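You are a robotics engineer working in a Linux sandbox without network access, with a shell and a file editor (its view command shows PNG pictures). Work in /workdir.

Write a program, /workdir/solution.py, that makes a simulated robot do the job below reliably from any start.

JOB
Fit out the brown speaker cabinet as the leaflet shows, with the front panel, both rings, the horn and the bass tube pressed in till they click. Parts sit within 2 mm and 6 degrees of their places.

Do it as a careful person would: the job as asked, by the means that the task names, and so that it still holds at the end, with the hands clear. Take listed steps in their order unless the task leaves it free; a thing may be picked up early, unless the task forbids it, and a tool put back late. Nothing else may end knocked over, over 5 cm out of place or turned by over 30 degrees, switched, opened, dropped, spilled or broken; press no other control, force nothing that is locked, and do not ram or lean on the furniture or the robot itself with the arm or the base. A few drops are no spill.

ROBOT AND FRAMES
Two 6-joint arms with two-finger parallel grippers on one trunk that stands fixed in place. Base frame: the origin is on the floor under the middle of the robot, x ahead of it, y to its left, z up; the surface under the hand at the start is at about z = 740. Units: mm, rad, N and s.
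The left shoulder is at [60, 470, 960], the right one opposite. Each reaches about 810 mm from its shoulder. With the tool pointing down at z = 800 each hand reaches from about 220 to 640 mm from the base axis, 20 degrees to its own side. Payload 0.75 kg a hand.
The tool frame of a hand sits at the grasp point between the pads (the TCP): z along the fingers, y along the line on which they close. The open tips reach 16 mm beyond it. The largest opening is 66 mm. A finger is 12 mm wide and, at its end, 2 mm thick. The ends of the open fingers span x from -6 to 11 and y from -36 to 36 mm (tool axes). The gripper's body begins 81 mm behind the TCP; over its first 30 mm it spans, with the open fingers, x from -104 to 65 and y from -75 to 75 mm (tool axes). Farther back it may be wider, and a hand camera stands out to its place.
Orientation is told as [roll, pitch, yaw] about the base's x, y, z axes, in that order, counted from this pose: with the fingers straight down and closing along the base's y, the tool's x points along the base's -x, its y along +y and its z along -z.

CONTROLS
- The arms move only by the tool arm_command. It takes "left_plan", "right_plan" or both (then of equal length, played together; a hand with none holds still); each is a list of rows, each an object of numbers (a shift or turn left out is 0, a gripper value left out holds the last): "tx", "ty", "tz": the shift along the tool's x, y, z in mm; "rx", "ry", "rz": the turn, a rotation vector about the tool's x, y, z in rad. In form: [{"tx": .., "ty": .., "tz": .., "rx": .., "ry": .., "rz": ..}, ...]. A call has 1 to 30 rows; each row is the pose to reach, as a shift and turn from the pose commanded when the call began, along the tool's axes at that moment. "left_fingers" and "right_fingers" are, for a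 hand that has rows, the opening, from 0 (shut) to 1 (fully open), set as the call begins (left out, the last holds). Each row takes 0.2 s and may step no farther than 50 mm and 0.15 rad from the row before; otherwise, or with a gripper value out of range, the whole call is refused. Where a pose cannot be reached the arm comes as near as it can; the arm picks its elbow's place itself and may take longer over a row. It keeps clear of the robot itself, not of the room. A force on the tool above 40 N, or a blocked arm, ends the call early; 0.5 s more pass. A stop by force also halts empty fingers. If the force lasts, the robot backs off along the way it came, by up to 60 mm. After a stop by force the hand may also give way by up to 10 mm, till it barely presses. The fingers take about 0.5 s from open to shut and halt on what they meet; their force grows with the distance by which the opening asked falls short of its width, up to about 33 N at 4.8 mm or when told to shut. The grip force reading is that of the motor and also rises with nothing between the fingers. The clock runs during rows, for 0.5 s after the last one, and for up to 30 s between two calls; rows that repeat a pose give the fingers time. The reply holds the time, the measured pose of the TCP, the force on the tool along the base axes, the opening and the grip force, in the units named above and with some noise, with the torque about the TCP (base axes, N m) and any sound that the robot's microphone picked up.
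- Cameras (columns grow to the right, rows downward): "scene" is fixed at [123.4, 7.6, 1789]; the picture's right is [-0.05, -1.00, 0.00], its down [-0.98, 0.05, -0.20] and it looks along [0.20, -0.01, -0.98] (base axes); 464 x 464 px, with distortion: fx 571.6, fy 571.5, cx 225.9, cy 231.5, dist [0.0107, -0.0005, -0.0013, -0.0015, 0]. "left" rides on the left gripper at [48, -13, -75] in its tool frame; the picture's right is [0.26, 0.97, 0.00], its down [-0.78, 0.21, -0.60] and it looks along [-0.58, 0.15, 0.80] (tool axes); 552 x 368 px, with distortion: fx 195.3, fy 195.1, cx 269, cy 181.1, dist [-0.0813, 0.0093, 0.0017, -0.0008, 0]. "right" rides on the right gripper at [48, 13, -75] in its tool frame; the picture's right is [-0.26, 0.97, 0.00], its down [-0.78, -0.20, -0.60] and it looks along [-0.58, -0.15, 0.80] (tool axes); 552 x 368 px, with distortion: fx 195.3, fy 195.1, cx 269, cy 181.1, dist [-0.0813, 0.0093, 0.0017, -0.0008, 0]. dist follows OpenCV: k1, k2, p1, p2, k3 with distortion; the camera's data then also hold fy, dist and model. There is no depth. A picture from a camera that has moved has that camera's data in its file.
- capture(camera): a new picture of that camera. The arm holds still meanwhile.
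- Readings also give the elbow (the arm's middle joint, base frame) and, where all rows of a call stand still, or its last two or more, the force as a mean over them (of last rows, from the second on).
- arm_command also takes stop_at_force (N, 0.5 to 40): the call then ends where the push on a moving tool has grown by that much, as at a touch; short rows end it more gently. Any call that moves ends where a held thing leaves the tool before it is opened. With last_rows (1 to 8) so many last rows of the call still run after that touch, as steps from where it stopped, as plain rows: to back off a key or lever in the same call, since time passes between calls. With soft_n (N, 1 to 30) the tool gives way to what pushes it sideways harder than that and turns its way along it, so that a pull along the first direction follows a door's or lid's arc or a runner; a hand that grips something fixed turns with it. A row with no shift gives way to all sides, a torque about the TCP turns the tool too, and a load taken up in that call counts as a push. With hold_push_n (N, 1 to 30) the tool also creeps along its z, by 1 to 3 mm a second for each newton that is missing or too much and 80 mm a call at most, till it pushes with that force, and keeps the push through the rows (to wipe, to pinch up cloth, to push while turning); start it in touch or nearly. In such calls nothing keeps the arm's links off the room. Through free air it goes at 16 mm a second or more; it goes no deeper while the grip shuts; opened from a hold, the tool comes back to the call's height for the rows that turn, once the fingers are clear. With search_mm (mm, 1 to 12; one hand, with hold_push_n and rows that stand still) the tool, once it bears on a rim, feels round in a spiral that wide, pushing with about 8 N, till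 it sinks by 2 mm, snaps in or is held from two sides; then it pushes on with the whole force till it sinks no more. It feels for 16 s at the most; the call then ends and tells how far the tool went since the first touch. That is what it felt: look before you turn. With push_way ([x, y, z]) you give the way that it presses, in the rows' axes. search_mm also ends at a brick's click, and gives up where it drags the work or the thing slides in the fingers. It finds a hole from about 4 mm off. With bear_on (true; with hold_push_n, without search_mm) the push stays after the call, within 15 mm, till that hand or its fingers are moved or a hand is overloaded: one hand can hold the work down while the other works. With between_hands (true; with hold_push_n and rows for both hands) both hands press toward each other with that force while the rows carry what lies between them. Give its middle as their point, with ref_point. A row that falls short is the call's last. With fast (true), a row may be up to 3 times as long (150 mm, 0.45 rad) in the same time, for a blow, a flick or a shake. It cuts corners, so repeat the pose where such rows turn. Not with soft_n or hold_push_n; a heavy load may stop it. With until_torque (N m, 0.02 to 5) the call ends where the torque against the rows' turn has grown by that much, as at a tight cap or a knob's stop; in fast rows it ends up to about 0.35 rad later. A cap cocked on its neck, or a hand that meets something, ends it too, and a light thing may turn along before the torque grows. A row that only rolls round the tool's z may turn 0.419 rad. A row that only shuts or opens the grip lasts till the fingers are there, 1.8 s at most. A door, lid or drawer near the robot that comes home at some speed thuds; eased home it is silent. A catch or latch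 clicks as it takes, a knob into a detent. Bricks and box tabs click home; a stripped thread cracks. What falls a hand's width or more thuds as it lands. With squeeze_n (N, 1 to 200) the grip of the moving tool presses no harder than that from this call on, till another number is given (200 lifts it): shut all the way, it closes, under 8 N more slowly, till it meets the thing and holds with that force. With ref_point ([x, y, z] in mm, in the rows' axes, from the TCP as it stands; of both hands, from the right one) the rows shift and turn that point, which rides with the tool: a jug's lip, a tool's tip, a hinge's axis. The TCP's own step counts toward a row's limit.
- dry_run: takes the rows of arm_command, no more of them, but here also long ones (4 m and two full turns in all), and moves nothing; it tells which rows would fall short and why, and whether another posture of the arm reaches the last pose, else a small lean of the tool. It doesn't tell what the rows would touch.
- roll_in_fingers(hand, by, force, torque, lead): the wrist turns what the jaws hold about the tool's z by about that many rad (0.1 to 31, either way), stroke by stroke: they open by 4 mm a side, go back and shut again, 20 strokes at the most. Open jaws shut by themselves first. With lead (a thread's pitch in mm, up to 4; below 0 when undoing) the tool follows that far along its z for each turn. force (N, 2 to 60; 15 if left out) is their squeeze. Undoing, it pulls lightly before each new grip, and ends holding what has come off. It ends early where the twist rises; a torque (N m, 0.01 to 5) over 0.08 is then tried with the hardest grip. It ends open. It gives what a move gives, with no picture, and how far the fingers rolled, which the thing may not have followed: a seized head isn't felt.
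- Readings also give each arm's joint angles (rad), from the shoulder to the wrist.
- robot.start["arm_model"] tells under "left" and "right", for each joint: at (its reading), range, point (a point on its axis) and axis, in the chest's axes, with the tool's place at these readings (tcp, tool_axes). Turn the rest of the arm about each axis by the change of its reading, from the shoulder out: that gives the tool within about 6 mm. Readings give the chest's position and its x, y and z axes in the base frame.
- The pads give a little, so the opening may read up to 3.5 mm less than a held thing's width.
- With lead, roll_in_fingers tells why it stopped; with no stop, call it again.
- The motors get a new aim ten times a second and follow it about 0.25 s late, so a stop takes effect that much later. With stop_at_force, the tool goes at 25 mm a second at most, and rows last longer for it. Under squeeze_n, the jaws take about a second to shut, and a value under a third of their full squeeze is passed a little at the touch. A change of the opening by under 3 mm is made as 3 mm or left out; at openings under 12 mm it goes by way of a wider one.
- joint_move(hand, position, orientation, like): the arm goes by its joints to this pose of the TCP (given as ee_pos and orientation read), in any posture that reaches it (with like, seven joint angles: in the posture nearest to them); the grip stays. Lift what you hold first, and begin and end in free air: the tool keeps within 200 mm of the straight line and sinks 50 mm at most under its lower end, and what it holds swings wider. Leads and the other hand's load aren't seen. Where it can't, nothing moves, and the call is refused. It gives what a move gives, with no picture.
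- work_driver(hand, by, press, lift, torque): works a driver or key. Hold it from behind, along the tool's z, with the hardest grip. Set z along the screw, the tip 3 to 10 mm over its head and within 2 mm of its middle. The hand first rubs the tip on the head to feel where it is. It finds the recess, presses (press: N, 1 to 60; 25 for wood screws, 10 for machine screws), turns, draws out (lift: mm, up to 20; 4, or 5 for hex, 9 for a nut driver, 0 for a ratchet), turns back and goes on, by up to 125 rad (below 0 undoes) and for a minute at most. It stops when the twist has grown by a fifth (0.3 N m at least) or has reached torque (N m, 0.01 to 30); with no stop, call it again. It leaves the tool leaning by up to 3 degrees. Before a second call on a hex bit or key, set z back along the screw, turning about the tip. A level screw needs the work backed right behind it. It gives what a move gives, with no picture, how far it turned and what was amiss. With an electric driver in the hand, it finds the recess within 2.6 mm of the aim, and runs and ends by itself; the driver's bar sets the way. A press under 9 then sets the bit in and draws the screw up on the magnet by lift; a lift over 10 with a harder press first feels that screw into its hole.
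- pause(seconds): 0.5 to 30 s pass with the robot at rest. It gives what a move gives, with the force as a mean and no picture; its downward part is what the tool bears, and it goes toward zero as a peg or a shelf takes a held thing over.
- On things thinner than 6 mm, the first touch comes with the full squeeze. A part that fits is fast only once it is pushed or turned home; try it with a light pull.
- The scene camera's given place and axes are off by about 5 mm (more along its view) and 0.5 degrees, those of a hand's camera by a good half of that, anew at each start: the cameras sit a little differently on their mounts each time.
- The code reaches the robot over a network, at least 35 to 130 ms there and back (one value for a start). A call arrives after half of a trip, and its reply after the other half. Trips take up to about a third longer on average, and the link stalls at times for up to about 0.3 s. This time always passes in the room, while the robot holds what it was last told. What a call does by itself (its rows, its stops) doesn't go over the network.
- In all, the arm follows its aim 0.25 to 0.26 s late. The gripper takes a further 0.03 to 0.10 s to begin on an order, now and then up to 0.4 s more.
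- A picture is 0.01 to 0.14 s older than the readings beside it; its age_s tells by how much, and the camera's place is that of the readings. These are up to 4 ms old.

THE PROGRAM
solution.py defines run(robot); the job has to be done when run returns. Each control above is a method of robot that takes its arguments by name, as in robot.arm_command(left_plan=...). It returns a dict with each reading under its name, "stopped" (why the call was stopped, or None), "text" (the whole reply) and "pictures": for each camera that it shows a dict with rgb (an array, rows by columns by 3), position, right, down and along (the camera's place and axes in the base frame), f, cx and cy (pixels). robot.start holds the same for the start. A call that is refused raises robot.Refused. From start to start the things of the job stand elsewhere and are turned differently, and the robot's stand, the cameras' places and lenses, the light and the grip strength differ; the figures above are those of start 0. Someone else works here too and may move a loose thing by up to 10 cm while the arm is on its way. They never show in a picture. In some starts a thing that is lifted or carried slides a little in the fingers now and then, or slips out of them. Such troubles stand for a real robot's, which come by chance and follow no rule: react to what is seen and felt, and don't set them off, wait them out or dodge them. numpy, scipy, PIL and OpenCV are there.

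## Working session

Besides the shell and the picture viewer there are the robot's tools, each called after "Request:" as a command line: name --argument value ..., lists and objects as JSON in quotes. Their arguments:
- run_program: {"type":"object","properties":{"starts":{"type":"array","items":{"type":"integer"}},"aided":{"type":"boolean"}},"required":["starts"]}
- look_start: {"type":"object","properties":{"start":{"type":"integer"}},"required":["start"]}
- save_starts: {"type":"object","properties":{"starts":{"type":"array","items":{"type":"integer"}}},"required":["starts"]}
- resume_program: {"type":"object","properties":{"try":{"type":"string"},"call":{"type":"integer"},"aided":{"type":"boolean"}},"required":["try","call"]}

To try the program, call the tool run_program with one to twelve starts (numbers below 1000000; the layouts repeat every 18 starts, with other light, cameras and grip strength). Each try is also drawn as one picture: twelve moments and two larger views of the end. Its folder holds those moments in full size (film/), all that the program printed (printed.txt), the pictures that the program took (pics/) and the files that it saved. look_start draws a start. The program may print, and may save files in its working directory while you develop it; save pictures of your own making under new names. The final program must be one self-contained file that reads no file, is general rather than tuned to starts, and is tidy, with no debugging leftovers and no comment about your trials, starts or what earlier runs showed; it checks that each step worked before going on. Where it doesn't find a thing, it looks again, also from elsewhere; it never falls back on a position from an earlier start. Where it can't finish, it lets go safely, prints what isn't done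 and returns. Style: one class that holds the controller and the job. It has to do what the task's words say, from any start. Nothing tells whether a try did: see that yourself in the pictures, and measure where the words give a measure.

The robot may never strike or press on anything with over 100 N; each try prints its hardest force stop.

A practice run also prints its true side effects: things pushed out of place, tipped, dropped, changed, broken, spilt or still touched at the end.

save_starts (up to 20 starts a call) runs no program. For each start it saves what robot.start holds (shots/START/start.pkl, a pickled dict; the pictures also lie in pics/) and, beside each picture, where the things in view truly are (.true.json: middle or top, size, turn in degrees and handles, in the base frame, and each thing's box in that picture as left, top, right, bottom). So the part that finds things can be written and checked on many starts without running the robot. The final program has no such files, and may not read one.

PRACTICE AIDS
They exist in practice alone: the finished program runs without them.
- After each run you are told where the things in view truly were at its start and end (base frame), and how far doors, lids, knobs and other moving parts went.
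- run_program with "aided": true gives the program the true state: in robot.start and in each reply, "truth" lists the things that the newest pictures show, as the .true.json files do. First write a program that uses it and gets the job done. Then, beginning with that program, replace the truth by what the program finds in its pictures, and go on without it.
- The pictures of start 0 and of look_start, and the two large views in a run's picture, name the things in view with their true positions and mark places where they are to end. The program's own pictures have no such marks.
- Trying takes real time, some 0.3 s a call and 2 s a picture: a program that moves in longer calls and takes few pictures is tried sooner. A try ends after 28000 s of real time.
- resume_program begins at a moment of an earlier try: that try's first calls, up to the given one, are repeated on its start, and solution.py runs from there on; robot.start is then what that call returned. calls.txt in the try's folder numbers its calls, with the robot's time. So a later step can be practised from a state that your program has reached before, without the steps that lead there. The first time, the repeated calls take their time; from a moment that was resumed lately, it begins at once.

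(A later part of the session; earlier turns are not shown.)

```bash
cd /workdir; cat src/40* src/50*
```

```text
# ---------------------------------------------------------------- the robot at work


class Trouble(Exception):
    """A step did not work."""


class SpeakerFitter:
    """Controls both arms and does the job with them."""

    def __init__(self, robot):
        self.robot = robot
        self.arms = [Record(hand=hand, nominal=make_rig(hand), rig=make_rig(hand), load=None, parked=False,
                            calibrated=False, view=make_view(robot.start["pictures"][hand], None),
                            ways=np.zeros(6), sag=np.zeros(6), play=JOINT_PLAY.copy(),
                            friction_doubt=[np.diag(sizes) ** 2 for sizes in zip(JOINT_SAG, JOINT_PLAY / 3)])
                     for hand in ("right", "left")]
        self.cabinet, self.leaflet = thing("cabinet"), thing("leaflet")
        self.things = [self.cabinet]
        self.edge, self.clicks = WORKPLACE[0][0], 0
        self.note(robot.start)

    # ------------------------------------------------------------ moving

    def note(self, reply):
        """Take over a reply's readings.  The joint angles are rounded, so the TCP's place sharpens them."""
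        self.reply = reply
        for arm in self.arms:
            joints = np.array(reply[arm.hand + "_joint angles"])[[0, 1, 3, 4, 5, 6]]
            axes = Rotation.from_euler("xyz", reply[arm.hand + "_orientation"]).as_matrix() @ STRAIGHT_DOWN
            miss = step_between(forward(arm.nominal, joints), frame(reply[arm.hand + "_ee_pos"], axes))
            weights = np.repeat([5e-3, 0.7], 3)
            slopes = jacobian(arm.nominal, joints) * weights[:, None]
            arm.joints = joints + np.linalg.solve(slopes.T @ slopes + np.eye(6), slopes.T @ (weights * miss))
            arm.force = np.array(reply[arm.hand + "_ft_force"])
            arm.opening = reply[arm.hand + "_width"]
            if arm.load:
                arm.load.pose = self.tool(arm) @ arm.grip

    def tool(self, arm):
        return forward(arm.rig, arm.joints)

    def take_control(self, arm):
        """Rows count from the commanded pose, which no reading tells, so command a known one."""
        arm.command = drawn_in(arm.nominal, shifted(forward(arm.nominal, arm.joints), 5 * Z), 0)
        angles = Rotation.from_matrix(arm.command[:3, :3] @ STRAIGHT_DOWN).as_euler("xyz")
        try:
            self.note(self.robot.joint_move(hand=arm.hand, position=arm.command[:3, 3].tolist(),
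                                            orientation=angles.tolist(), like=self.reply[arm.hand + "_joint angles"]))
        except self.robot.Refused:
            arm.command = forward(arm.nominal, arm.joints + arm.sag)
        arm.aim = inverse(arm.nominal, arm.command)
        arm.sag[1:3] = (arm.aim - arm.joints)[1:3]

    def send(self, arm, aims, **options):
        """Give the motors these aims, one after the other.  Tells whether nothing stopped them."""
        poses, last = [], arm.aim
        for aim in aims:
            step = step_between(forward(arm.nominal, last), forward(arm.nominal, aim))
            count = int(max(norm(step[:3]) / 42, norm(step[3:]) / 0.13)) + 1
            poses += [forward(arm.nominal, between) for between in np.linspace(last, aim, count + 1)[1:]]
            last = aim
        for first in range(0, len(poses), 22):
            steps = [step_between(np.eye(4), inv(arm.command) @ pose) for pose in poses[first:first + 22]]
            rows = [dict(zip(("tx", "ty", "tz", "rx", "ry", "rz"), step.tolist())) for step in steps]
            self.note(self.robot.arm_command(**{arm.hand + "_plan": rows}, **options))
            self.clicks += "snap" in self.reply["text"] or "click" in self.reply["text"]
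            arm.command = forward(arm.nominal, arm.joints) if self.reply["stopped"] else poses[first + len(rows) - 1]
            arm.aim = inverse(arm.nominal, arm.command)
            if "out of reach" in self.reply["text"]:
                self.take_control(arm)
                return False
            if self.reply["stopped"]:
                return False
        return True

    def learn_friction(self, arm, wanted, moved, travelled):
        """Correct the sag and the play of each joint that moved by how far it fell short in free air."""
        for joint in np.nonzero(moved)[0]:
            drift = np.array([JOINT_SAG[joint] * (2 * travelled + 0.03), JOINT_PLAY[joint] * (0.2 * travelled + 0.03)])
            doubt, share = arm.friction_doubt[joint] + np.diag(drift**2), np.array([1, arm.ways[joint]])
            gain = doubt @ share / (share @ doubt @ share + JOINT_SCATTER[joint] ** 2)
            change = gain * np.clip((wanted - arm.joints)[joint], -0.02, 0.02)
            arm.sag[joint] += change[0]
            arm.play[joint] = np.clip(arm.play[joint] + change[1], 0.001, 0.025)
            arm.friction_doubt[joint] = doubt - np.outer(gain, share @ doubt)

    def follow(self, arm, path):
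        """Go along joint angles, aiming ahead by what gravity and friction hold back."""
        start, aims = arm.joints, []
        for before, joints in zip([start, *path], path):
            arm.ways = np.where(np.abs(joints - before) > 1e-4, np.sign(joints - before), arm.ways)
            aims.append(joints + arm.sag + arm.play * arm.ways)
        if not self.send(arm, aims + aims[-1:]):
            raise Trouble(f"the {arm.hand} arm was stopped on its way")
        self.learn_friction(arm, path[-1], (arm.joints - start) * arm.ways > 0.005, norm(path[-1] - start))

    def glide(self, arm, goal, pace=20):
        self.follow(arm, straight_path(arm.rig, self.tool(arm), goal, pace))

    def miss(self, arm, goal, point):
        return step_between(self.tool(arm) @ frame(point), goal @ frame(point))

    def inch(self, arm, goal, point, free=True):
        """One small move that puts a point of the tool where the goal has it.

        A joint that turns back has to cross its friction and lands less exactly, so others stand in where they can.
        """
        weights = np.array([1, 1, 0.4, 70, 70, 70])
        slopes, miss = weights[:, None] * jacobian(arm.rig, arm.joints, point), weights * self.miss(arm, goal, point)
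        changes = (moving * np.linalg.lstsq(slopes * moving, miss)[0] for moving in product((0, 1), repeat=6))
        change = min(changes, key=lambda change: norm([*slopes @ change - miss, *REVERSAL_ERROR * (change * arm.ways < 0)]))
        wanted, arm.ways = arm.joints + change, np.where(change, np.sign(change), arm.ways)
        if self.send(arm, [np.where(change, wanted + arm.sag + arm.play * arm.ways, arm.aim)]) and free:
            self.learn_friction(arm, wanted, change, norm(change))

    def set_fingers(self, arm, opening, squeeze=200):
        self.send(arm, [arm.aim], squeeze_n=squeeze, **{arm.hand + "_fingers": min(opening / FULL_OPENING, 1.0)})

    # ------------------------------------------------------------ keeping clear

    def room_for(self, points, ignore=()):
        """How far points stay from the table, the robot's stand, the leaflets and all things but those to ignore."""
        room = min(points[:, 2].min() - TABLE, (points - STAND_CORNER)[:, ::2].max(1).min(), AMPLE)
        for other in self.things:
            if other.pose is not None and not any(other is ignored for ignored in ignore):
                room = min(room, gap(other.form, other.pose, points))
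        return min(room, self.room_at_back(points))

    def room_at_back(self, points):
        """The leaflet and those of the next jobs stand in a row, with gaps only where a part lies."""
        if self.leaflet.pose is None:
            return AMPLE
        local = carry(inv(self.leaflet.pose), points)
        in_front = -carry(frame(axes=turn_y(-LEAFLET_LEAN)), local)[:, 0]
        for other in self.things:
            if other.pose is not None:
                depth, across, _ = carry(inv(self.leaflet.pose), other.pose[:3, 3])
                if depth > -60 and abs(across) > LEAFLET_WIDTH / 2:
                    aside = local[:, 1] * np.sign(across)
                    aside = np.minimum(aside - LEAFLET_WIDTH / 2, abs(across) + other.form.radius + 42 - aside)
                    in_front = np.maximum(in_front, np.minimum(aside, LEAFLET_DEPTH - local[:, 0]))
        return in_front.min()

    def room_in_flight(self, arm, tool):
        """The room around a hand and its load, with low things allowed for that nobody has looked at."""
        points = [carry(tool, points) for points in hand_points(round(arm.opening))]
        if arm.load:
            points.append(carry(tool @ arm.grip, arm.load.form.corners))
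        points = np.vstack(points) + (not arm.calibrated) * 20 * (X - Z)
        return min(self.room_for(points, [arm.load]), points[:, 2].min() - TABLE - CLUTTER + AMPLE / 2)

    def routes(self, arm, goal):
        """Ways to the goal, the lowest first: each is a list of legs."""
        start, rig = self.tool(arm), arm.rig
        top = max(start[2, 3], goal[2, 3])
        for rise, draw_in in product((0, 20, 45, 80, 130), (0, 60, 140)):
            ends = [shifted(pose, (top + rise - pose[2, 3]) * Z) for pose in (start, goal)]
            ends = [drawn_in(rig, pose, draw_in) for pose in ends]
            yield [straight_path(rig, start, ends[0]), joint_path(rig, *ends), straight_path(rig, ends[1], goal)]

    def travel(self, arm, goal):
        """Go to a pose through free air.  The way may be tight only near ends that are tight."""
        for other in self.arms:
            if other is not arm and not other.parked:
                self.park(other)
        arm.parked = False
        self.go_round(arm, goal)

    def go_round(self, arm, goal):
        ends = [(pose[:3, 3], self.room_in_flight(arm, pose) - 1.5) for pose in (self.tool(arm), goal)]
        for route in self.routes(arm, goal):
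            path = sum(route, [])
            tools = (forward(arm.rig, joints) for joints in path)
            if all(self.room_in_flight(arm, tool) >= min(18, *(room + 0.15 * norm(tool[:3, 3] - place)
                                                               for place, room in ends)) for tool in tools):
                return self.follow(arm, path)
        raise Trouble(f"the {arm.hand} arm has no free way")

    def park(self, arm):
        """Bring a hand to its own side, out of the other's way and of the scene camera's view."""
        side = np.sign(arm.rig.shoulder[1])
        self.go_round(arm, frame([270, 590 * side, 980], turn_z(0.3 * side) @ STRAIGHT_DOWN))
        arm.parked = True

    # ------------------------------------------------------------ looking

    def snapshot(self, arm):
        return make_view(self.robot.capture(camera=arm.hand)["pictures"][arm.hand], np.eye(4))

    def from_pose(self, arm, view, tool, opening):
        """A view as a hand's camera has it with the tool at this pose."""
        blockers = [(finger_shape(round(opening, 1), arm.hand), tool)]
        return Record(**{**vars(view), "camera": tool @ arm.rig.mount, "blockers": blockers,
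                         "error": 0.3 if arm.calibrated else 3})

    def look(self, arm):
        return self.from_pose(arm, self.snapshot(arm), self.tool(arm), arm.opening)

    def others(self, item):
        return [(other.form, other.pose) for other in self.things if other is not item and other.pose is not None]

    def viewpoints(self, arm, point, distances, room, tilts=(0, 0.25, 0.5, 0.75)):
        """Free poses in reach from which a hand's camera sees a point, clear of the fingers."""
        outward = np.arctan2(*(point - arm.rig.shoulder)[1::-1])
        for away, tilt, lean, spin in product(distances, tilts, (0, -0.4, 0.4), (0, -0.6, 0.6, -1.2, 1.2)):
            axes = turn_z(outward) @ turn(lean * X) @ turn_y(-tilt) @ turn_z(spin) @ STRAIGHT_DOWN
            tool = frame(point - axes @ (arm.rig.mount[:3, 3] + away * unit(np.array([-0.2, 0, 1]))), axes)
            if joint_margin(arm.rig, inverse(arm.rig, tool)) > 0.08:
                if self.room_in_flight(arm, shifted(tool, (room - 20) * (X / 2 - Z))) > 20:
                    yield tool

    def shown(self, arm, tool, points, item=None):
        """Which points the camera would see from a pose, past the fingers and all things but one."""
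        view = self.from_pose(arm, arm.view, tool, arm.opening)
        return unhidden(view, points, self.others(item))

    # ------------------------------------------------------------ calibrating

    def first_sight(self, arm):
        """Look over the table from high up till cabinet and leaflet are found.  Gives the cabinet's pose and a shot."""
        side = np.sign(arm.rig.shoulder[1])
        for aside, x, spin in product((130, 10, 250), (340, 390), (-0.2, -0.6, 0.2)):
            pose = drawn_in(arm.rig, frame([x, aside * side, 1020], turn_z(spin * side) @ STRAIGHT_DOWN), 0)
            self.travel(arm, pose)
            shot = Record(joints=arm.joints, view=self.snapshot(arm))
            view = self.from_pose(arm, shot.view, self.tool(arm), arm.opening)
            if self.leaflet.pose is None:
                found = search(view, self.leaflet.form, frame(), ((400, 900), WORKPLACE[1]), headings=0.25)
                self.leaflet.pose = levelled(found[0].pose) if found and found[0].quality > 0.62 else None
            found = search(view, self.cabinet.form, frame(), WORKPLACE)
            if found and found[0].quality > 0.58 and self.leaflet.pose is not None:
                return levelled(found[0].pose), shot
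        raise Trouble(f"the {arm.hand} camera finds no cabinet with its leaflet")

    def calibrate(self, arm):
        """Find an arm's errors from views of the cabinet and the fingertips.  Gives those views."""
        first = not any(other.calibrated for other in self.arms)
        cabinet, shot = self.first_sight(arm)
        if first or norm((cabinet - self.cabinet.pose)[:3, 3]) > 45:
            self.cabinet.pose = cabinet
        rim = carry(cabinet, spots((-116, 116), (-38, 38), RIM + 1, (9, 3)))
        poses = [pose for pose in self.viewpoints(arm, rim.mean(0), (170, 220, 280, 350, 430), 30)
                 if self.shown(arm, pose, rim, self.cabinet).mean() > 0.8]
        shots = [shot]
        for pose in most_telling(arm.hand, poses, cabinet, 6):
            self.travel(arm, pose)
            shots.append(Record(joints=arm.joints, view=self.snapshot(arm)))
        rig, cabinet, agreeing = solve_calibration(arm.hand, shots, arm.opening, cabinet)
        if agreeing < 6:
            raise Trouble(f"the {arm.hand} camera's views of the cabinet don't agree")

        def views():
            return [self.from_pose(arm, shot.view, forward(rig, shot.joints), arm.opening) for shot in shots]

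        arm.rig, arm.calibrated = rig, True
        leaflet = find_in_all(views(), self.leaflet.form, self.leaflet.pose, spread([20, 20, 1], [0.3, 0.3, 3]),
                              [(self.cabinet.form, cabinet)])
        if first:
            self.leaflet.pose = levelled(leaflet.pose)
        else:
            # Both arms must agree on where things are: by the cabinet, unless the leaflet shows that it was moved.
            move, by_leaflet = levelled(self.cabinet.pose) @ inv(cabinet), self.leaflet.pose @ inv(levelled(leaflet.pose))
            if leaflet.quality > 0.6 and norm(((move - by_leaflet) @ cabinet)[:3, 3]) > 12:
                move = by_leaflet
            rig.shoulder, cabinet = carry(move, rig.shoulder), move @ cabinet
            rig.offsets[0] += heading(move) * rig.mirror[0]
        self.cabinet.pose = cabinet
        return views()

    # ------------------------------------------------------------ finding things

    def sweep(self, arm, area, away=270):
        """Views that together show as much of an area as this arm can see from near by."""
        cells = block(*(np.arange(*span, 30) for span in area), [TABLE + 20])
        depth, across, _ = carry(inv(self.leaflet.pose), cells).T
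        cells = cells[(depth < np.where(np.abs(across) > LEAFLET_WIDTH / 2, LEAFLET_DEPTH, 0)) & (cells[:, 0] > self.edge)]
        aims = block(*(np.linspace(*span, int(np.ptp(span) / 130) + 3)[1:-1] for span in area), [TABLE])
        poses = [pose for aim in aims for pose in self.viewpoints(arm, aim, [away], 30, (0, 0.35))]
        shown = []
        for pose in poses:
            rays = cells - carry(pose, arm.rig.mount[:3, 3])
            shown.append(self.shown(arm, pose, cells) & (norm(rays, axis=1) < 1.5 * away) & (unit(rays)[:, 2] < -0.65))
        views, unseen = [], np.ones(len(cells), bool)
        while poses and len(views) < 4:
            best = np.argmax((shown & unseen).sum(1))
            if (shown[best] & unseen).mean() < 0.04:
                break
            unseen &= ~shown[best]
            self.travel(arm, poses[best])
            views.append(self.look(arm))
        return views

    def seek(self, item, views, area, witnesses=()):
        """Search views for a thing, at places that no other thing takes.  Tells whether it was found."""
        others, tried, best = self.others(item), [], Record(quality=0.56, pose=None)
        taken = [footprint(other.form, other.pose) for other in self.things if other is not item
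                 and other.pose is not None and {item.name, other.name} != {"brace", "stand"}]
        for view, rest in product(views, RESTS.get(item.name, [frame()])):
            for found in search(view, item.form, rest, area, others):
                middle = footprint(item.form, found.pose).mean(0).tolist()
                if (found.quality < 0.56 or any(cv2.pointPolygonTest(place, middle, True) > -5 for place in taken)
                        or any(norm(step_between(pose, found.pose) * np.repeat([1, 30], 3)) < 4 for pose in tried)):
                    continue
                tried.append(found.pose)
                found = find_in_all([*views, *witnesses], item.form, found.pose, resting_doubt(item, 2.5), others)
                if found.quality > best.quality:
                    best = Record(quality=found.quality, pose=found.pose, rest=rest)
        if best.pose is not None:
            item.pose, item.rest = levelled(best.pose, best.rest), best.rest
        return best.pose is not None

    def find_again(self, item, last=None):
        """Search for a thing around where it was, then over the whole table, from ever other places."""
        areas = [] if last is None else [(around(last, 140), 220)]
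        for area, away in [*areas, (WORKPLACE, 300), *((area, 170) for area, _ in areas), (WORKPLACE, 220)]:
            for arm in sorted(self.arms, key=lambda arm: abs(arm.rig.shoulder[1] - np.mean(area[1]))):
                if self.seek(item, self.sweep(arm, area, away), area):
                    return
        raise Trouble(f"the {item.name} can't be found")

    def survey(self):
        """Calibrate both arms and find everything that the job needs."""
        views, witnesses = [], []
        for arm in self.arms:
            self.take_control(arm)
        for arm in self.arms:
            witnesses += self.keep_trying(4, self.calibrate, arm)
            x, y = self.cabinet.pose[:2, 3]
            views += self.sweep(arm, ((x - 160, x + 210), sorted((y, y + 400 * np.sign(arm.rig.shoulder[1])))))
        names = ("panel", "rack", "foam", "board", "woofer", "woofer", "ring", "ring", "horn", "tweeter", "tube")
        items = [thing(name) for name in names]
        self.things += items
        for item in [item for item in items if not self.seek(item, views, WORKPLACE, witnesses)]:
            self.find_again(item)
        rack = items[1]
        self.things = [item for item in self.things if item is not rack] + [thing("stand", rack.pose)]
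        self.things += [thing("brace", rack.pose @ pose) for pose in IN_STAND]
        self.edge = table_edge(views + witnesses, min(item.pose[0, 3] for item in self.things))

    def sight(self, view, item, slack):
        """Refine the pose of a thing that rests on the table.  Tells whether it is there."""
        found = find(view, item.form, levelled(item.pose, item.rest), resting_doubt(item, slack), self.others(item))
        if found and found.quality > 0.5:
            item.pose = found.pose
        return bool(found and found.quality > 0.5)

    def review(self, arm, view, part):
        """Check the things around a part, for someone may have moved one."""
        for item in self.things:
            points = carry(item.pose, item.form.corners)
            if item is not part and norm(points - part.pose[:3, 3], axis=1).min() < 130:
                if unhidden(view, points, self.others(item)).mean() > 0.6 and not self.sight(view, item, 3):
                    self.seek(item, [view], around(item.pose, 130))

    def sight_load(self, arm, view):
        """See how the load sits in the fingers: as it was taken, unless it has clearly slid."""
        part, tool = arm.load, self.tool(arm)
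        doubt = spread([3, 0.5, 3], [2, 8, 2], tool[:3, :3])
        if not part.form.turns:
            doubt[3:] -= np.outer(part.pose[:3, 2], part.pose[:3, 2] @ doubt[3:])
        form = squashed(part.form, arm.grip[1, :3], arm.opening / arm.grasp.width) if part.name == "foam" else part.form
        kept, slid = (find(view, form, tool @ arm.taken, share * doubt, self.others(part)) for share in (0.1, 1))
        if not kept or not slid or max(kept.quality, slid.quality) < 0.45:
            raise Trouble(f"the {part.name} isn't seen in the fingers")
        if slid.quality > kept.quality + 0.07:
            kept, arm.taken = slid, inv(tool) @ slid.pose
        part.pose, arm.grip = kept.pose, inv(tool) @ kept.pose
```

```bash
cd /workdir; cat src/60* src/70* src/80*; cat dev/harness.py dev/cfg.py dev/build.sh
```

```text
    # ------------------------------------------------------------ planning

    def crowding(self, tool, opening, part):
        """How tight it is for the hand at a pose."""
        fingers, body = hand_points(round(opening))
        if self.room_for(carry(tool, fingers[fingers[:, 2] > 12]), [part]) < 0.5:
            return np.inf
        room = self.room_for(carry(tool, fingers[fingers[:, 2] <= 12]), [part])
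        if room > 1:
            room = min(room, self.room_for(carry(tool, body), [part]) / 2 - 1)
        return 4 / min(room, 8) if room > 1 else np.inf

    def best_hold(self, arm, part, pose, grasp, opening, rise=25, drops=(0,)):
        """The cheapest way for an arm to have a part at a pose in this grasp, or a drop above that pose."""
        best = Record(arm=arm, grasp=grasp, cost=np.inf)
        poses = alike(part.form, pose)
        strains = [strain(arm.rig, turned @ grasp.tool, rise) + grasp.cost for turned in poses]
        for k, drop in product(np.argsort(strains), drops):
            cost = strains[k] + 0.4 * drop
            if cost + 0.5 < best.cost:
                cost += self.crowding(shifted(poses[k] @ grasp.tool, drop * Z), opening, part)
                if cost < best.cost:
                    best.cost, best.pose, best.drop = cost, poses[k], drop
        return best

    def best_take(self, arm, part, pose, grasp):
        return self.best_hold(arm, part, pose, grasp, grasp.taking)

    def best_put(self, arm, part, pose, grasp):
        return self.best_hold(arm, part, pose, grasp, grasp.leaving)

    def best_seating(self, arm, part, pose, grasp):
        hold = self.best_hold(arm, part, pose, grasp, grasp.leaving, HEIGHTS[part.name][0] + 18, DROPS.get(part.name, (0,)))
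        hold.cost *= 1.5
        return hold

    def holds(self, best, part, pose):
        """All arms and grasps that serve at a pose, the cheapest first."""
        holds = [best(arm, part, pose, grasp) for arm, grasp in product(self.arms, GRASPS[part.name])]
        return sorted((hold for hold in holds if hold.cost < np.inf), key=lambda hold: hold.cost)

    def best_pair(self, holds, best, part, pose, limit=np.inf):
        """Of these holds, the one that is cheapest if it has to serve at a second pose too: the cost and both."""
        pair = np.inf, None, None
        for hold in holds:
            if hold.cost + 0.7 < min(pair[0], limit):
                second = best(hold.arm, part, pose, hold.grasp)
                if hold.cost + second.cost < pair[0]:
                    pair = hold.cost + second.cost, hold, second
        return pair

    def free_spots(self, part, arms):
        """Poses in which a part can rest on the table between the arms, with their costs, the likeliest first."""
        free, corner = np.ones((600, 400), np.uint8), np.array([0, -600])
        free[:, :int(self.edge / 2) + 1] = 0
        for form, pose in [*self.others(part), (self.leaflet.form, self.leaflet.pose)]:
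            cv2.fillConvexPoly(free, ((footprint(form, pose) - corner) / 2).round().astype(np.int32), 0)
        room = 2 * cv2.distanceTransform(free, cv2.DIST_L2, 3)
        middle = np.clip(self.cabinet.pose[1, 3], -100, 0)
        places = block(np.arange(self.edge, self.leaflet.pose[0, 3], 8), middle + np.arange(-200, 220, 8), [TABLE])
        far = np.maximum(np.max([norm(places - arm.rig.shoulder, axis=1) for arm in arms], 0), 600) / 50
        spots, chance = [], np.random.default_rng(0)
        for rest, angle in product(RESTS.get(part.name, [frame()]), np.arange(0, 360, 15) * DEGREE):
            pose = frame(axes=turn_z(angle)) @ rest
            if carry(pose, part.form.corners)[:, 2].min() > 2:
                continue
            rim = footprint(part.form, pose)
            rim = np.vstack([rim, (rim + np.roll(rim, 1, 0)) / 2, rim / 2])
            columns, rows = ((places[:, None, :2] + rim - corner) / 2).round().astype(int).T
            spare = room[rows.clip(0, 599), columns.clip(0, 399)].min(0)
            spots += [(15 / min(spare[k], 25), far[k] + chance.exponential(1.5), pose, places[k], rest)
                      for k in np.nonzero(spare > 6)[0]]
        spots = sorted(spots, key=lambda spot: spot[0] + spot[1])[:600]
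        return [(cost, shifted(pose, place), rest) for cost, _, pose, place, rest in spots]

    def plan(self, part, seat):
        """The next carry for a part: to its seat, or to a spot from which an arm can bring it there."""
        arm = self.holder(part)
        takes = [Record(arm=arm, grasp=arm.grasp, cost=0)] if arm else self.holds(self.best_take, part, part.pose)
        cost, take, put = self.best_pair(takes, self.best_seating, part, self.cabinet.pose @ seat)
        best = Record(cost=cost, take=take, put=put, rest=None)
        if takes and cost > takes[0].cost + DETOUR:
            seatings = self.holds(self.best_seating, part, self.cabinet.pose @ seat)
            spots = self.free_spots(part, (takes[0].arm, seatings[0].arm)) if seatings else []
            for count, (cost, pose, rest) in enumerate(spots):
                if count > 60 and best.cost < np.inf:
                    break
                cost += DETOUR - 3
                cost += self.best_pair(seatings, self.best_take, part, pose, best.cost - cost - takes[0].cost)[0]
                if cost + takes[0].cost < best.cost:
                    first, take, put = self.best_pair(takes, self.best_put, part, pose, best.cost - cost)
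                    if cost + first < best.cost:
                        best = Record(cost=cost + first, take=take, put=put, rest=rest, spot=pose)
        return best

    # ------------------------------------------------------------ handling

    def holder(self, part):
        return next((arm for arm in self.arms if arm.load is part), None)

    def hover(self, arm, tool, rise):
        self.travel(arm, drawn_in(arm.rig, shifted(tool, rise * Z), 0))

    def rise(self, arm, by):
        self.glide(arm, drawn_in(arm.rig, shifted(self.tool(arm), by * Z), 0), 12)

    def spot(self, arm, item, slack):
        """Look at a thing that should be near by, and give the view.  If it has gone, find it and start anew."""
        view = self.look(arm)
        if not self.sight(view, item, slack):
            if not self.seek(item, [view], around(item.pose, 140)):
                self.find_again(item, item.pose)
            raise Trouble(f"the {item.name} wasn't where it had been seen")
        return view

    def lower(self, arm, goal, point, free=False):
        """Go down to a pose in short steps.  Gives how far above it the hand was held up."""
        behind, above = 0, -self.miss(arm, goal, point)[2]
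        while above > 0.6 and behind < 6:
            step = min(above, np.clip(above / 4, 3, 6))
            self.inch(arm, shifted(goal, (above - step - behind) * Z), point, free)
            before, above = above, -self.miss(arm, goal, point)[2]
            behind = behind + 2 if before - above < 0.4 * step else max(behind - 2, 0)
        return above

    def press(self, arm, point, most):
        """Push straight down at a point of the tool, harder and harder, till it clicks.  Tells whether it did."""
        clicks = self.clicks
        for force in np.arange(8, most + 1, 6):
            levers = -jacobian(arm.rig, arm.joints, point)[2]
            aim = arm.joints + arm.sag + force * levers / JOINT_STIFFNESS + arm.play * np.tanh(levers / 100)
            if not self.send(arm, np.linspace(arm.aim, aim, 3)[[1, 2, 2]]) or self.clicks > clicks:
                break
        self.send(arm, np.linspace(arm.aim, arm.joints + arm.sag, 3)[1:])
        return self.clicks > clicks

    def pick(self, part, take):
        """Take a part off the table and see that it is in the fingers."""
        arm, grasp, turned = take.arm, take.grasp, inv(part.pose) @ take.pose

        def goal(height=0):
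            return shifted(part.pose @ turned @ grasp.tool, height * Z)

        self.hover(arm, goal(), 65)
        self.set_fingers(arm, grasp.taking)
        self.review(arm, self.spot(arm, part, 5), part)
        self.glide(arm, goal(22))
        self.spot(arm, part, 2)
        self.lower(arm, goal(10), FINGERTIP, free=True)
        if self.lower(arm, goal(), FINGERTIP) < 2.5:
            self.set_fingers(arm, 0, grasp.squeeze)
        if not -grasp.give < arm.opening - grasp.width < 2.5:
            self.set_fingers(arm, grasp.taking)
            self.rise(arm, 25)
            raise Trouble(f"the fingers missed the {part.name}")
        off = step_between(inv(grasp.tool), inv(self.tool(arm)) @ part.pose @ turned)
        arm.load, arm.grasp = part, grasp
        arm.grip = arm.taken = nudged(inv(grasp.tool), off * [1, 0, 1, 0, 1, 0])
        self.rise(arm, 25)
        self.sight_load(arm, self.look(arm))

    def let_go(self, arm):
        arm.load = None
        self.set_fingers(arm, arm.grasp.leaving)

    def set_down(self, part, plan):
        """Put the load on a free spot of the table."""
        arm = plan.put.arm
        self.hover(arm, plan.put.pose @ inv(arm.grip), 45)
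        view = self.look(arm)
        self.sight_load(arm, view)
        self.review(arm, view, part)
        goal, point = plan.put.pose @ inv(arm.grip), arm.grip[:3, 3]
        self.glide(arm, shifted(goal, 15 * Z))
        self.lower(arm, shifted(goal, 4 * Z), point, free=True)
        self.lower(arm, shifted(goal, -2 * Z), point)
        self.let_go(arm)
        part.pose, part.rest = plan.spot, plan.rest
        self.rise(arm, 45)
        self.spot(arm, part, 4)

    def overlook(self, arm, tool):
        """Go to this pose, or beside it if the load would hide the cabinet there, and look at both."""
        rim = carry(self.cabinet.pose, spots((-116, 116), (-38, 38), RIM + 1.5, (15, 2)))

        def share(pose):
            view = self.from_pose(arm, arm.view, pose, arm.opening)
            return unhidden(view, rim, [(arm.load.form, pose @ arm.grip)]).mean()

        poses = [drawn_in(arm.rig, shifted(tool, aside * self.cabinet.pose[:3, 1]), 0) for aside in (0, 50, -50)]
        self.travel(arm, poses[0] if share(poses[0]) > 0.25 else max(poses, key=share))
        self.sight_load(arm, self.spot(arm, self.cabinet, 5))

    def over(self, arm, seat, height):
        """The tool's pose that has the load so high over its seat, and the load's place in the tool's frame."""
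        return shifted(self.cabinet.pose @ seat, height * Z) @ inv(arm.grip), arm.grip[:3, 3]

    def line_up(self, arm, seat, height):
        """Bring the load down to a height over its seat, by what the camera sees of both, till it is right over it."""
        for _ in range(4):
            self.lower(arm, *self.over(arm, seat, height + 9), free=True)
            view = self.look(arm)
            self.sight(view, self.cabinet, 1.2)
            self.sight_load(arm, view)
            self.lower(arm, *self.over(arm, seat, height), free=True)
            if norm(self.miss(arm, *self.over(arm, seat, height))[:2]) < 0.95:
                return
            self.glide(arm, self.over(arm, seat, height + 16)[0])

    def insert(self, part, put):
        """Bring the load down into its seat, press it home if it must click, and let go."""
        arm, seat, (clear, tight) = put.arm, inv(self.cabinet.pose) @ put.pose, HEIGHTS[part.name]
        self.overlook(arm, self.over(arm, seat, clear + 32)[0])
        self.glide(arm, self.over(arm, seat, clear + 18)[0])
        self.line_up(arm, seat, max(tight + 1.5, put.drop))
        left = self.lower(arm, *self.over(arm, seat, put.drop))
        if left > 5:
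            self.rise(arm, clear + 10)
            raise Trouble(f"the {part.name} catches on its way in")
        if part.name in CLICKING:
            part.clicked = self.press(arm, arm.grip[:3, 3], 32)
        self.let_go(arm)
        self.rise(arm, 35 + max(RIM - seat[2, 3] - part.form.high[2], 0))
        part.pose = self.cabinet.pose @ seat
        view = self.look(arm)
        self.sight(view, self.cabinet, 2)
        found = find(view, part.form, self.cabinet.pose @ seat, spread([1.5, 1.5, 3], [2, 2, 2 * (part.form.turns > 0)]), self.others(part))
        self.things = [item for item in self.things if item is not part]
        self.cabinet.form = merged((self.cabinet.form, frame()), (part.form, seat))
        return found

    # ------------------------------------------------------------ the job

    def keep_trying(self, count, action, *arguments):
        for left in reversed(range(count)):
            try:
                return action(*arguments)
            except Trouble as trouble:
                if not left:
                    raise
                print(f"Trying again: {trouble}.")

    def carry_once(self, name, seat):
        """Bring a part of this name one carry nearer to its seat.  Tells whether it is in it."""
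        parts = [item for item in self.things if item.name == name]
        plans = [(self.plan(part, seat), part) for part in parts if self.holder(part) or not any(map(self.holder, parts))]
        plan, part = min(plans, key=lambda pair: pair[0].cost)
        if plan.cost == np.inf:
            raise Trouble(f"no way is found to bring the {name} to its place")
        if not self.holder(part):
            self.pick(part, plan.take)
        if plan.rest is None:
            self.insert(part, plan.put)
        else:
            self.set_down(part, plan)
        return plan.rest is None

    def fit_part(self, name, u, z):
        for _ in range(4):
            if self.keep_trying(4, self.carry_once, name, frame((u, 0, z))):
                return
        raise Trouble(f"the {name} can't be brought to its place")

    def work(self):
        self.survey()
        for step in STEPS:
            self.fit_part(*step)
        for arm in self.arms:
            self.park(arm)


def run(robot):
    SpeakerFitter(robot).work()
"""Development wrapper: logs, saves state for resume, saves annotated views."""
import os,sys,pickle,time,traceback,json
from dbg import *
import job
CFG=json.load(open('/workdir/tmp/cfg.json'))
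KEY={'brown speaker cabinet':'cabinet','green crossover board':'board','foam block':'foam','cabinet brace':'brace','woofer':'woofer','tweeter':'tweeter','grey front panel':'panel','silver trim ring':'ring','red tweeter horn':'horn','black bass tube':'tube','brace stand':'stand'}
def f1(v): return '['+' '.join('%.1f'%x for x in v)+']'
def st(v): return f1(v[:3])+f1(np.array(v[3:])/DEGREE)
class Dev(SpeakerFitter):
    base=0; npic=0; depth=0
    def n(s): return s.base+len(s.robot.calls)
    def say(s,*a): print(f"{s.n():4d} {s.reply['clock']:5.0f}s",*a,flush=True)
    def save(s,tag):
        d={k:v for k,v in vars(s).items() if k not in('robot','base')}; d['reply']={k:v for k,v in d['reply'].items() if k!='pictures'}
        pickle.dump(d,open(f'state_{s.n()}.pkl','wb')); s.say('STATE',tag,'real %.0f cpu %.0f'%(time.time()-T0,time.process_time()))
    def snapshot(s,arm):
        r=s.robot.capture(camera=arm.hand); v=make_view(r['pictures'][arm.hand],np.eye(4)); v.n=s.n(); v.truth=r.get('truth'); s.npic+=1
        np.save(f'v{v.n}.npy',r['pictures'][arm.hand]['rgb']); return v
    def look(s,arm):
        v=super().look(arm)
        pickle.dump(dict(hand=arm.hand,camera=v.camera,lens=v.lens,dist=v.distortion,tool=s.tool(arm),opening=arm.opening,joints=arm.joints,
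            things=[(t.name,t.pose) for t in s.things],load=arm.load and arm.load.name,seated=getattr(s,'done',0),truth=v.truth),open(f'v{v.n}.pkl','wb')); return v
    def tru(s,view,item):
        if not getattr(view,'truth',None) or item.pose is None: return ''
        T=view.truth['things'] if isinstance(view.truth,dict) else view.truth
        c=[t for t in T if KEY.get(t['name'])==item.name]
        if not c: return ''
        t=min(c,key=lambda t:norm(np.subtract(t['centre'],item.pose[:3,3]))); return f"T{f1(t['centre'])} y{t['yaw']} t{t['tilt']} z{t['foot_top_z']}"
    def sight(s,view,item,slack):
        b=item.pose; ok=super().sight(view,item,slack); f=LAST[0]
        if not ok or norm((item.pose-b)[:3,3])>(4 if s.depth else 1.2): s.say('  sight',item.name,'' if ok else 'FAIL',f and 'q%.2f n%d'%(f.quality,f.count),st(step_between(b,item.pose)),s.tru(view,item))
        return ok
    def review(s,*a):
        s.depth+=1
        try: super().review(*a)
        finally: s.depth-=1
    def sight_load(s,arm,view):
        b=arm.taken; t=s.tool(arm)
        try: super().sight_load(arm,view)
        finally: s.say('  load','SLID' if arm.taken is not b else '',LAST[1] and 'q%.2f'%LAST[1].quality,LAST[0] and 'q%.2f '%LAST[0].quality+st(step_between(b,inv(t)@LAST[0].pose)),'w%.1f'%arm.opening,s.tru(view,arm.load))
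    def seek(s,item,views,*a):
        ok=super().seek(item,views,*a); s.say('  seek',item.name,len(views),ok and f1([*item.pose[:2,3],heading(item.pose@inv(item.rest))/DEGREE])); return ok
    def calibrate(s,arm):
        r=super().calibrate(arm); s.say('calibrated',arm.hand,f1(s.cabinet.pose[:3,3]),f1(s.leaflet.pose[:3,3])); return r
    def plan(s,part,seat):
        t=time.process_time(); p=super().plan(part,seat)
        s.say('plan',part.name,'%.1f'%p.cost,*([p.take.arm.hand,'w%.0f'%p.take.grasp.width,'tilt %.0f'%(np.arccos(-(p.put.pose@p.put.grasp.tool)[2,2].clip(-1,1))/DEGREE),'drop',p.put.drop,'seat' if p.rest is None else 'relay '+f1(p.spot[:2,3])] if p.cost<np.inf else []),'(%.0fs)'%(time.process_time()-t)); return p
    def lower(s,arm,goal,point,free=False):
        n=s.n(); r=super().lower(arm,goal,point,free)
        if not free or r>1: s.say('  lower left %.1f'%r,'calls',s.n()-n,'miss',st(s.miss(arm,goal,point)),'F',f1(arm.force))
        return r
    def line_up(s,arm,seat,h):
        n=s.n(); super().line_up(arm,seat,h); s.say('  lined up',s.n()-n,st(s.miss(arm,*s.over(arm,seat,h))),'F',f1(arm.force))
    def press(s,arm,point,most):
        b=s.tool(arm)@frame(point); n=len(s.robot.calls); r=super().press(arm,point,most)
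        s.say('  press',r,st(step_between(b,s.tool(arm)@frame(point))),' '.join(f1(c[2][arm.hand+'_ft_force'])+'z%.1f'%c[2][arm.hand+'_ee_pos'][2] for c in s.robot.calls[n:])); return r
    def set_fingers(s,arm,opening,*a):
        super().set_fingers(arm,opening,*a)
        if not opening: s.say('  shut w%.1f'%arm.opening,s.reply[arm.hand+'_gripper_force'])
    def insert(s,part,put):
        seat=inv(s.cabinet.pose)@put.pose; f=super().insert(part,put)
        s.say('  seated',f and 'q%.2f n%d '%(f.quality,f.count)+st(step_between(seat,inv(s.cabinet.pose)@f.pose)))
    def work(s):
        if not hasattr(s,'done'): s.survey(); s.done=0; s.say('edge',s.edge)
        while s.done<min(len(STEPS),CFG.get('until',99)):
            s.save(f'{s.done} {STEPS[s.done][0]}'); s.fit_part(*STEPS[s.done]); s.done+=1
        s.save('end')
        for arm in s.arms: s.park(arm)
LAST=[None,None]; _find=job.find
def find_(*a,**k): LAST[:]=_find(*a,**k),LAST[0]; return LAST[0]
job.find=find_
def run(robot):
    global T0; T0=time.time(); spy=Spy(robot)
    if isinstance(CFG.get('state'),dict): CFG['state']=CFG['state'].get(os.getcwd().split('start')[-1].split('_')[0])
    if CFG.get('state'):
        d=Dev.__new__(Dev); vars(d).update(pickle.load(open(CFG['state'],'rb'))); d.robot=spy; d.base=int(CFG['state'].split('_')[-1][:-4])
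    else: d=Dev(spy)
    for t in d.things: t.form=FORMS[t.name]
    if getattr(d,'done',0): d.cabinet.form=merged((FORMS['cabinet'],frame()),*[(FORMS[a],frame((u,0,z))) for a,u,z in STEPS[:d.done]])
    for a in d.arms:
        if not hasattr(a,'ways'): a.ways=np.zeros(6); a.sag[0]=0; a.friction_doubt=[np.diag(z)**2 for z in zip(JOINT_SAG,JOINT_PLAY/3)]
    spy.base=d.base
    try: d.work()
    except Exception: traceback.print_exc(file=sys.stdout)
    pickle.dump(spy.calls,open('calls.pkl','wb')); d.say('pictures',d.npic,'real %.0f cpu %.0f'%(time.time()-T0,time.process_time()))
if CFG.get('exp'): exec(open(CFG['exp']).read())
"""cfg.py until [run:call ...] [exp.py]"""
import sys,json
c={'until':int(sys.argv[1]),'state':{a.split(':')[0].split('start')[1]:'/workdir/runs/%s/state_%s.pkl'%tuple(a.split(':')) for a in sys.argv[2:] if ':' in a}}
for a in sys.argv[2:]:
    if a.endswith('.py'): c['exp']='/workdir/'+a
json.dump(c,open('/workdir/tmp/cfg.json','w'))
#!/bin/sh
cd /workdir; cat src/[0-9]*.py > dev/job.py
```

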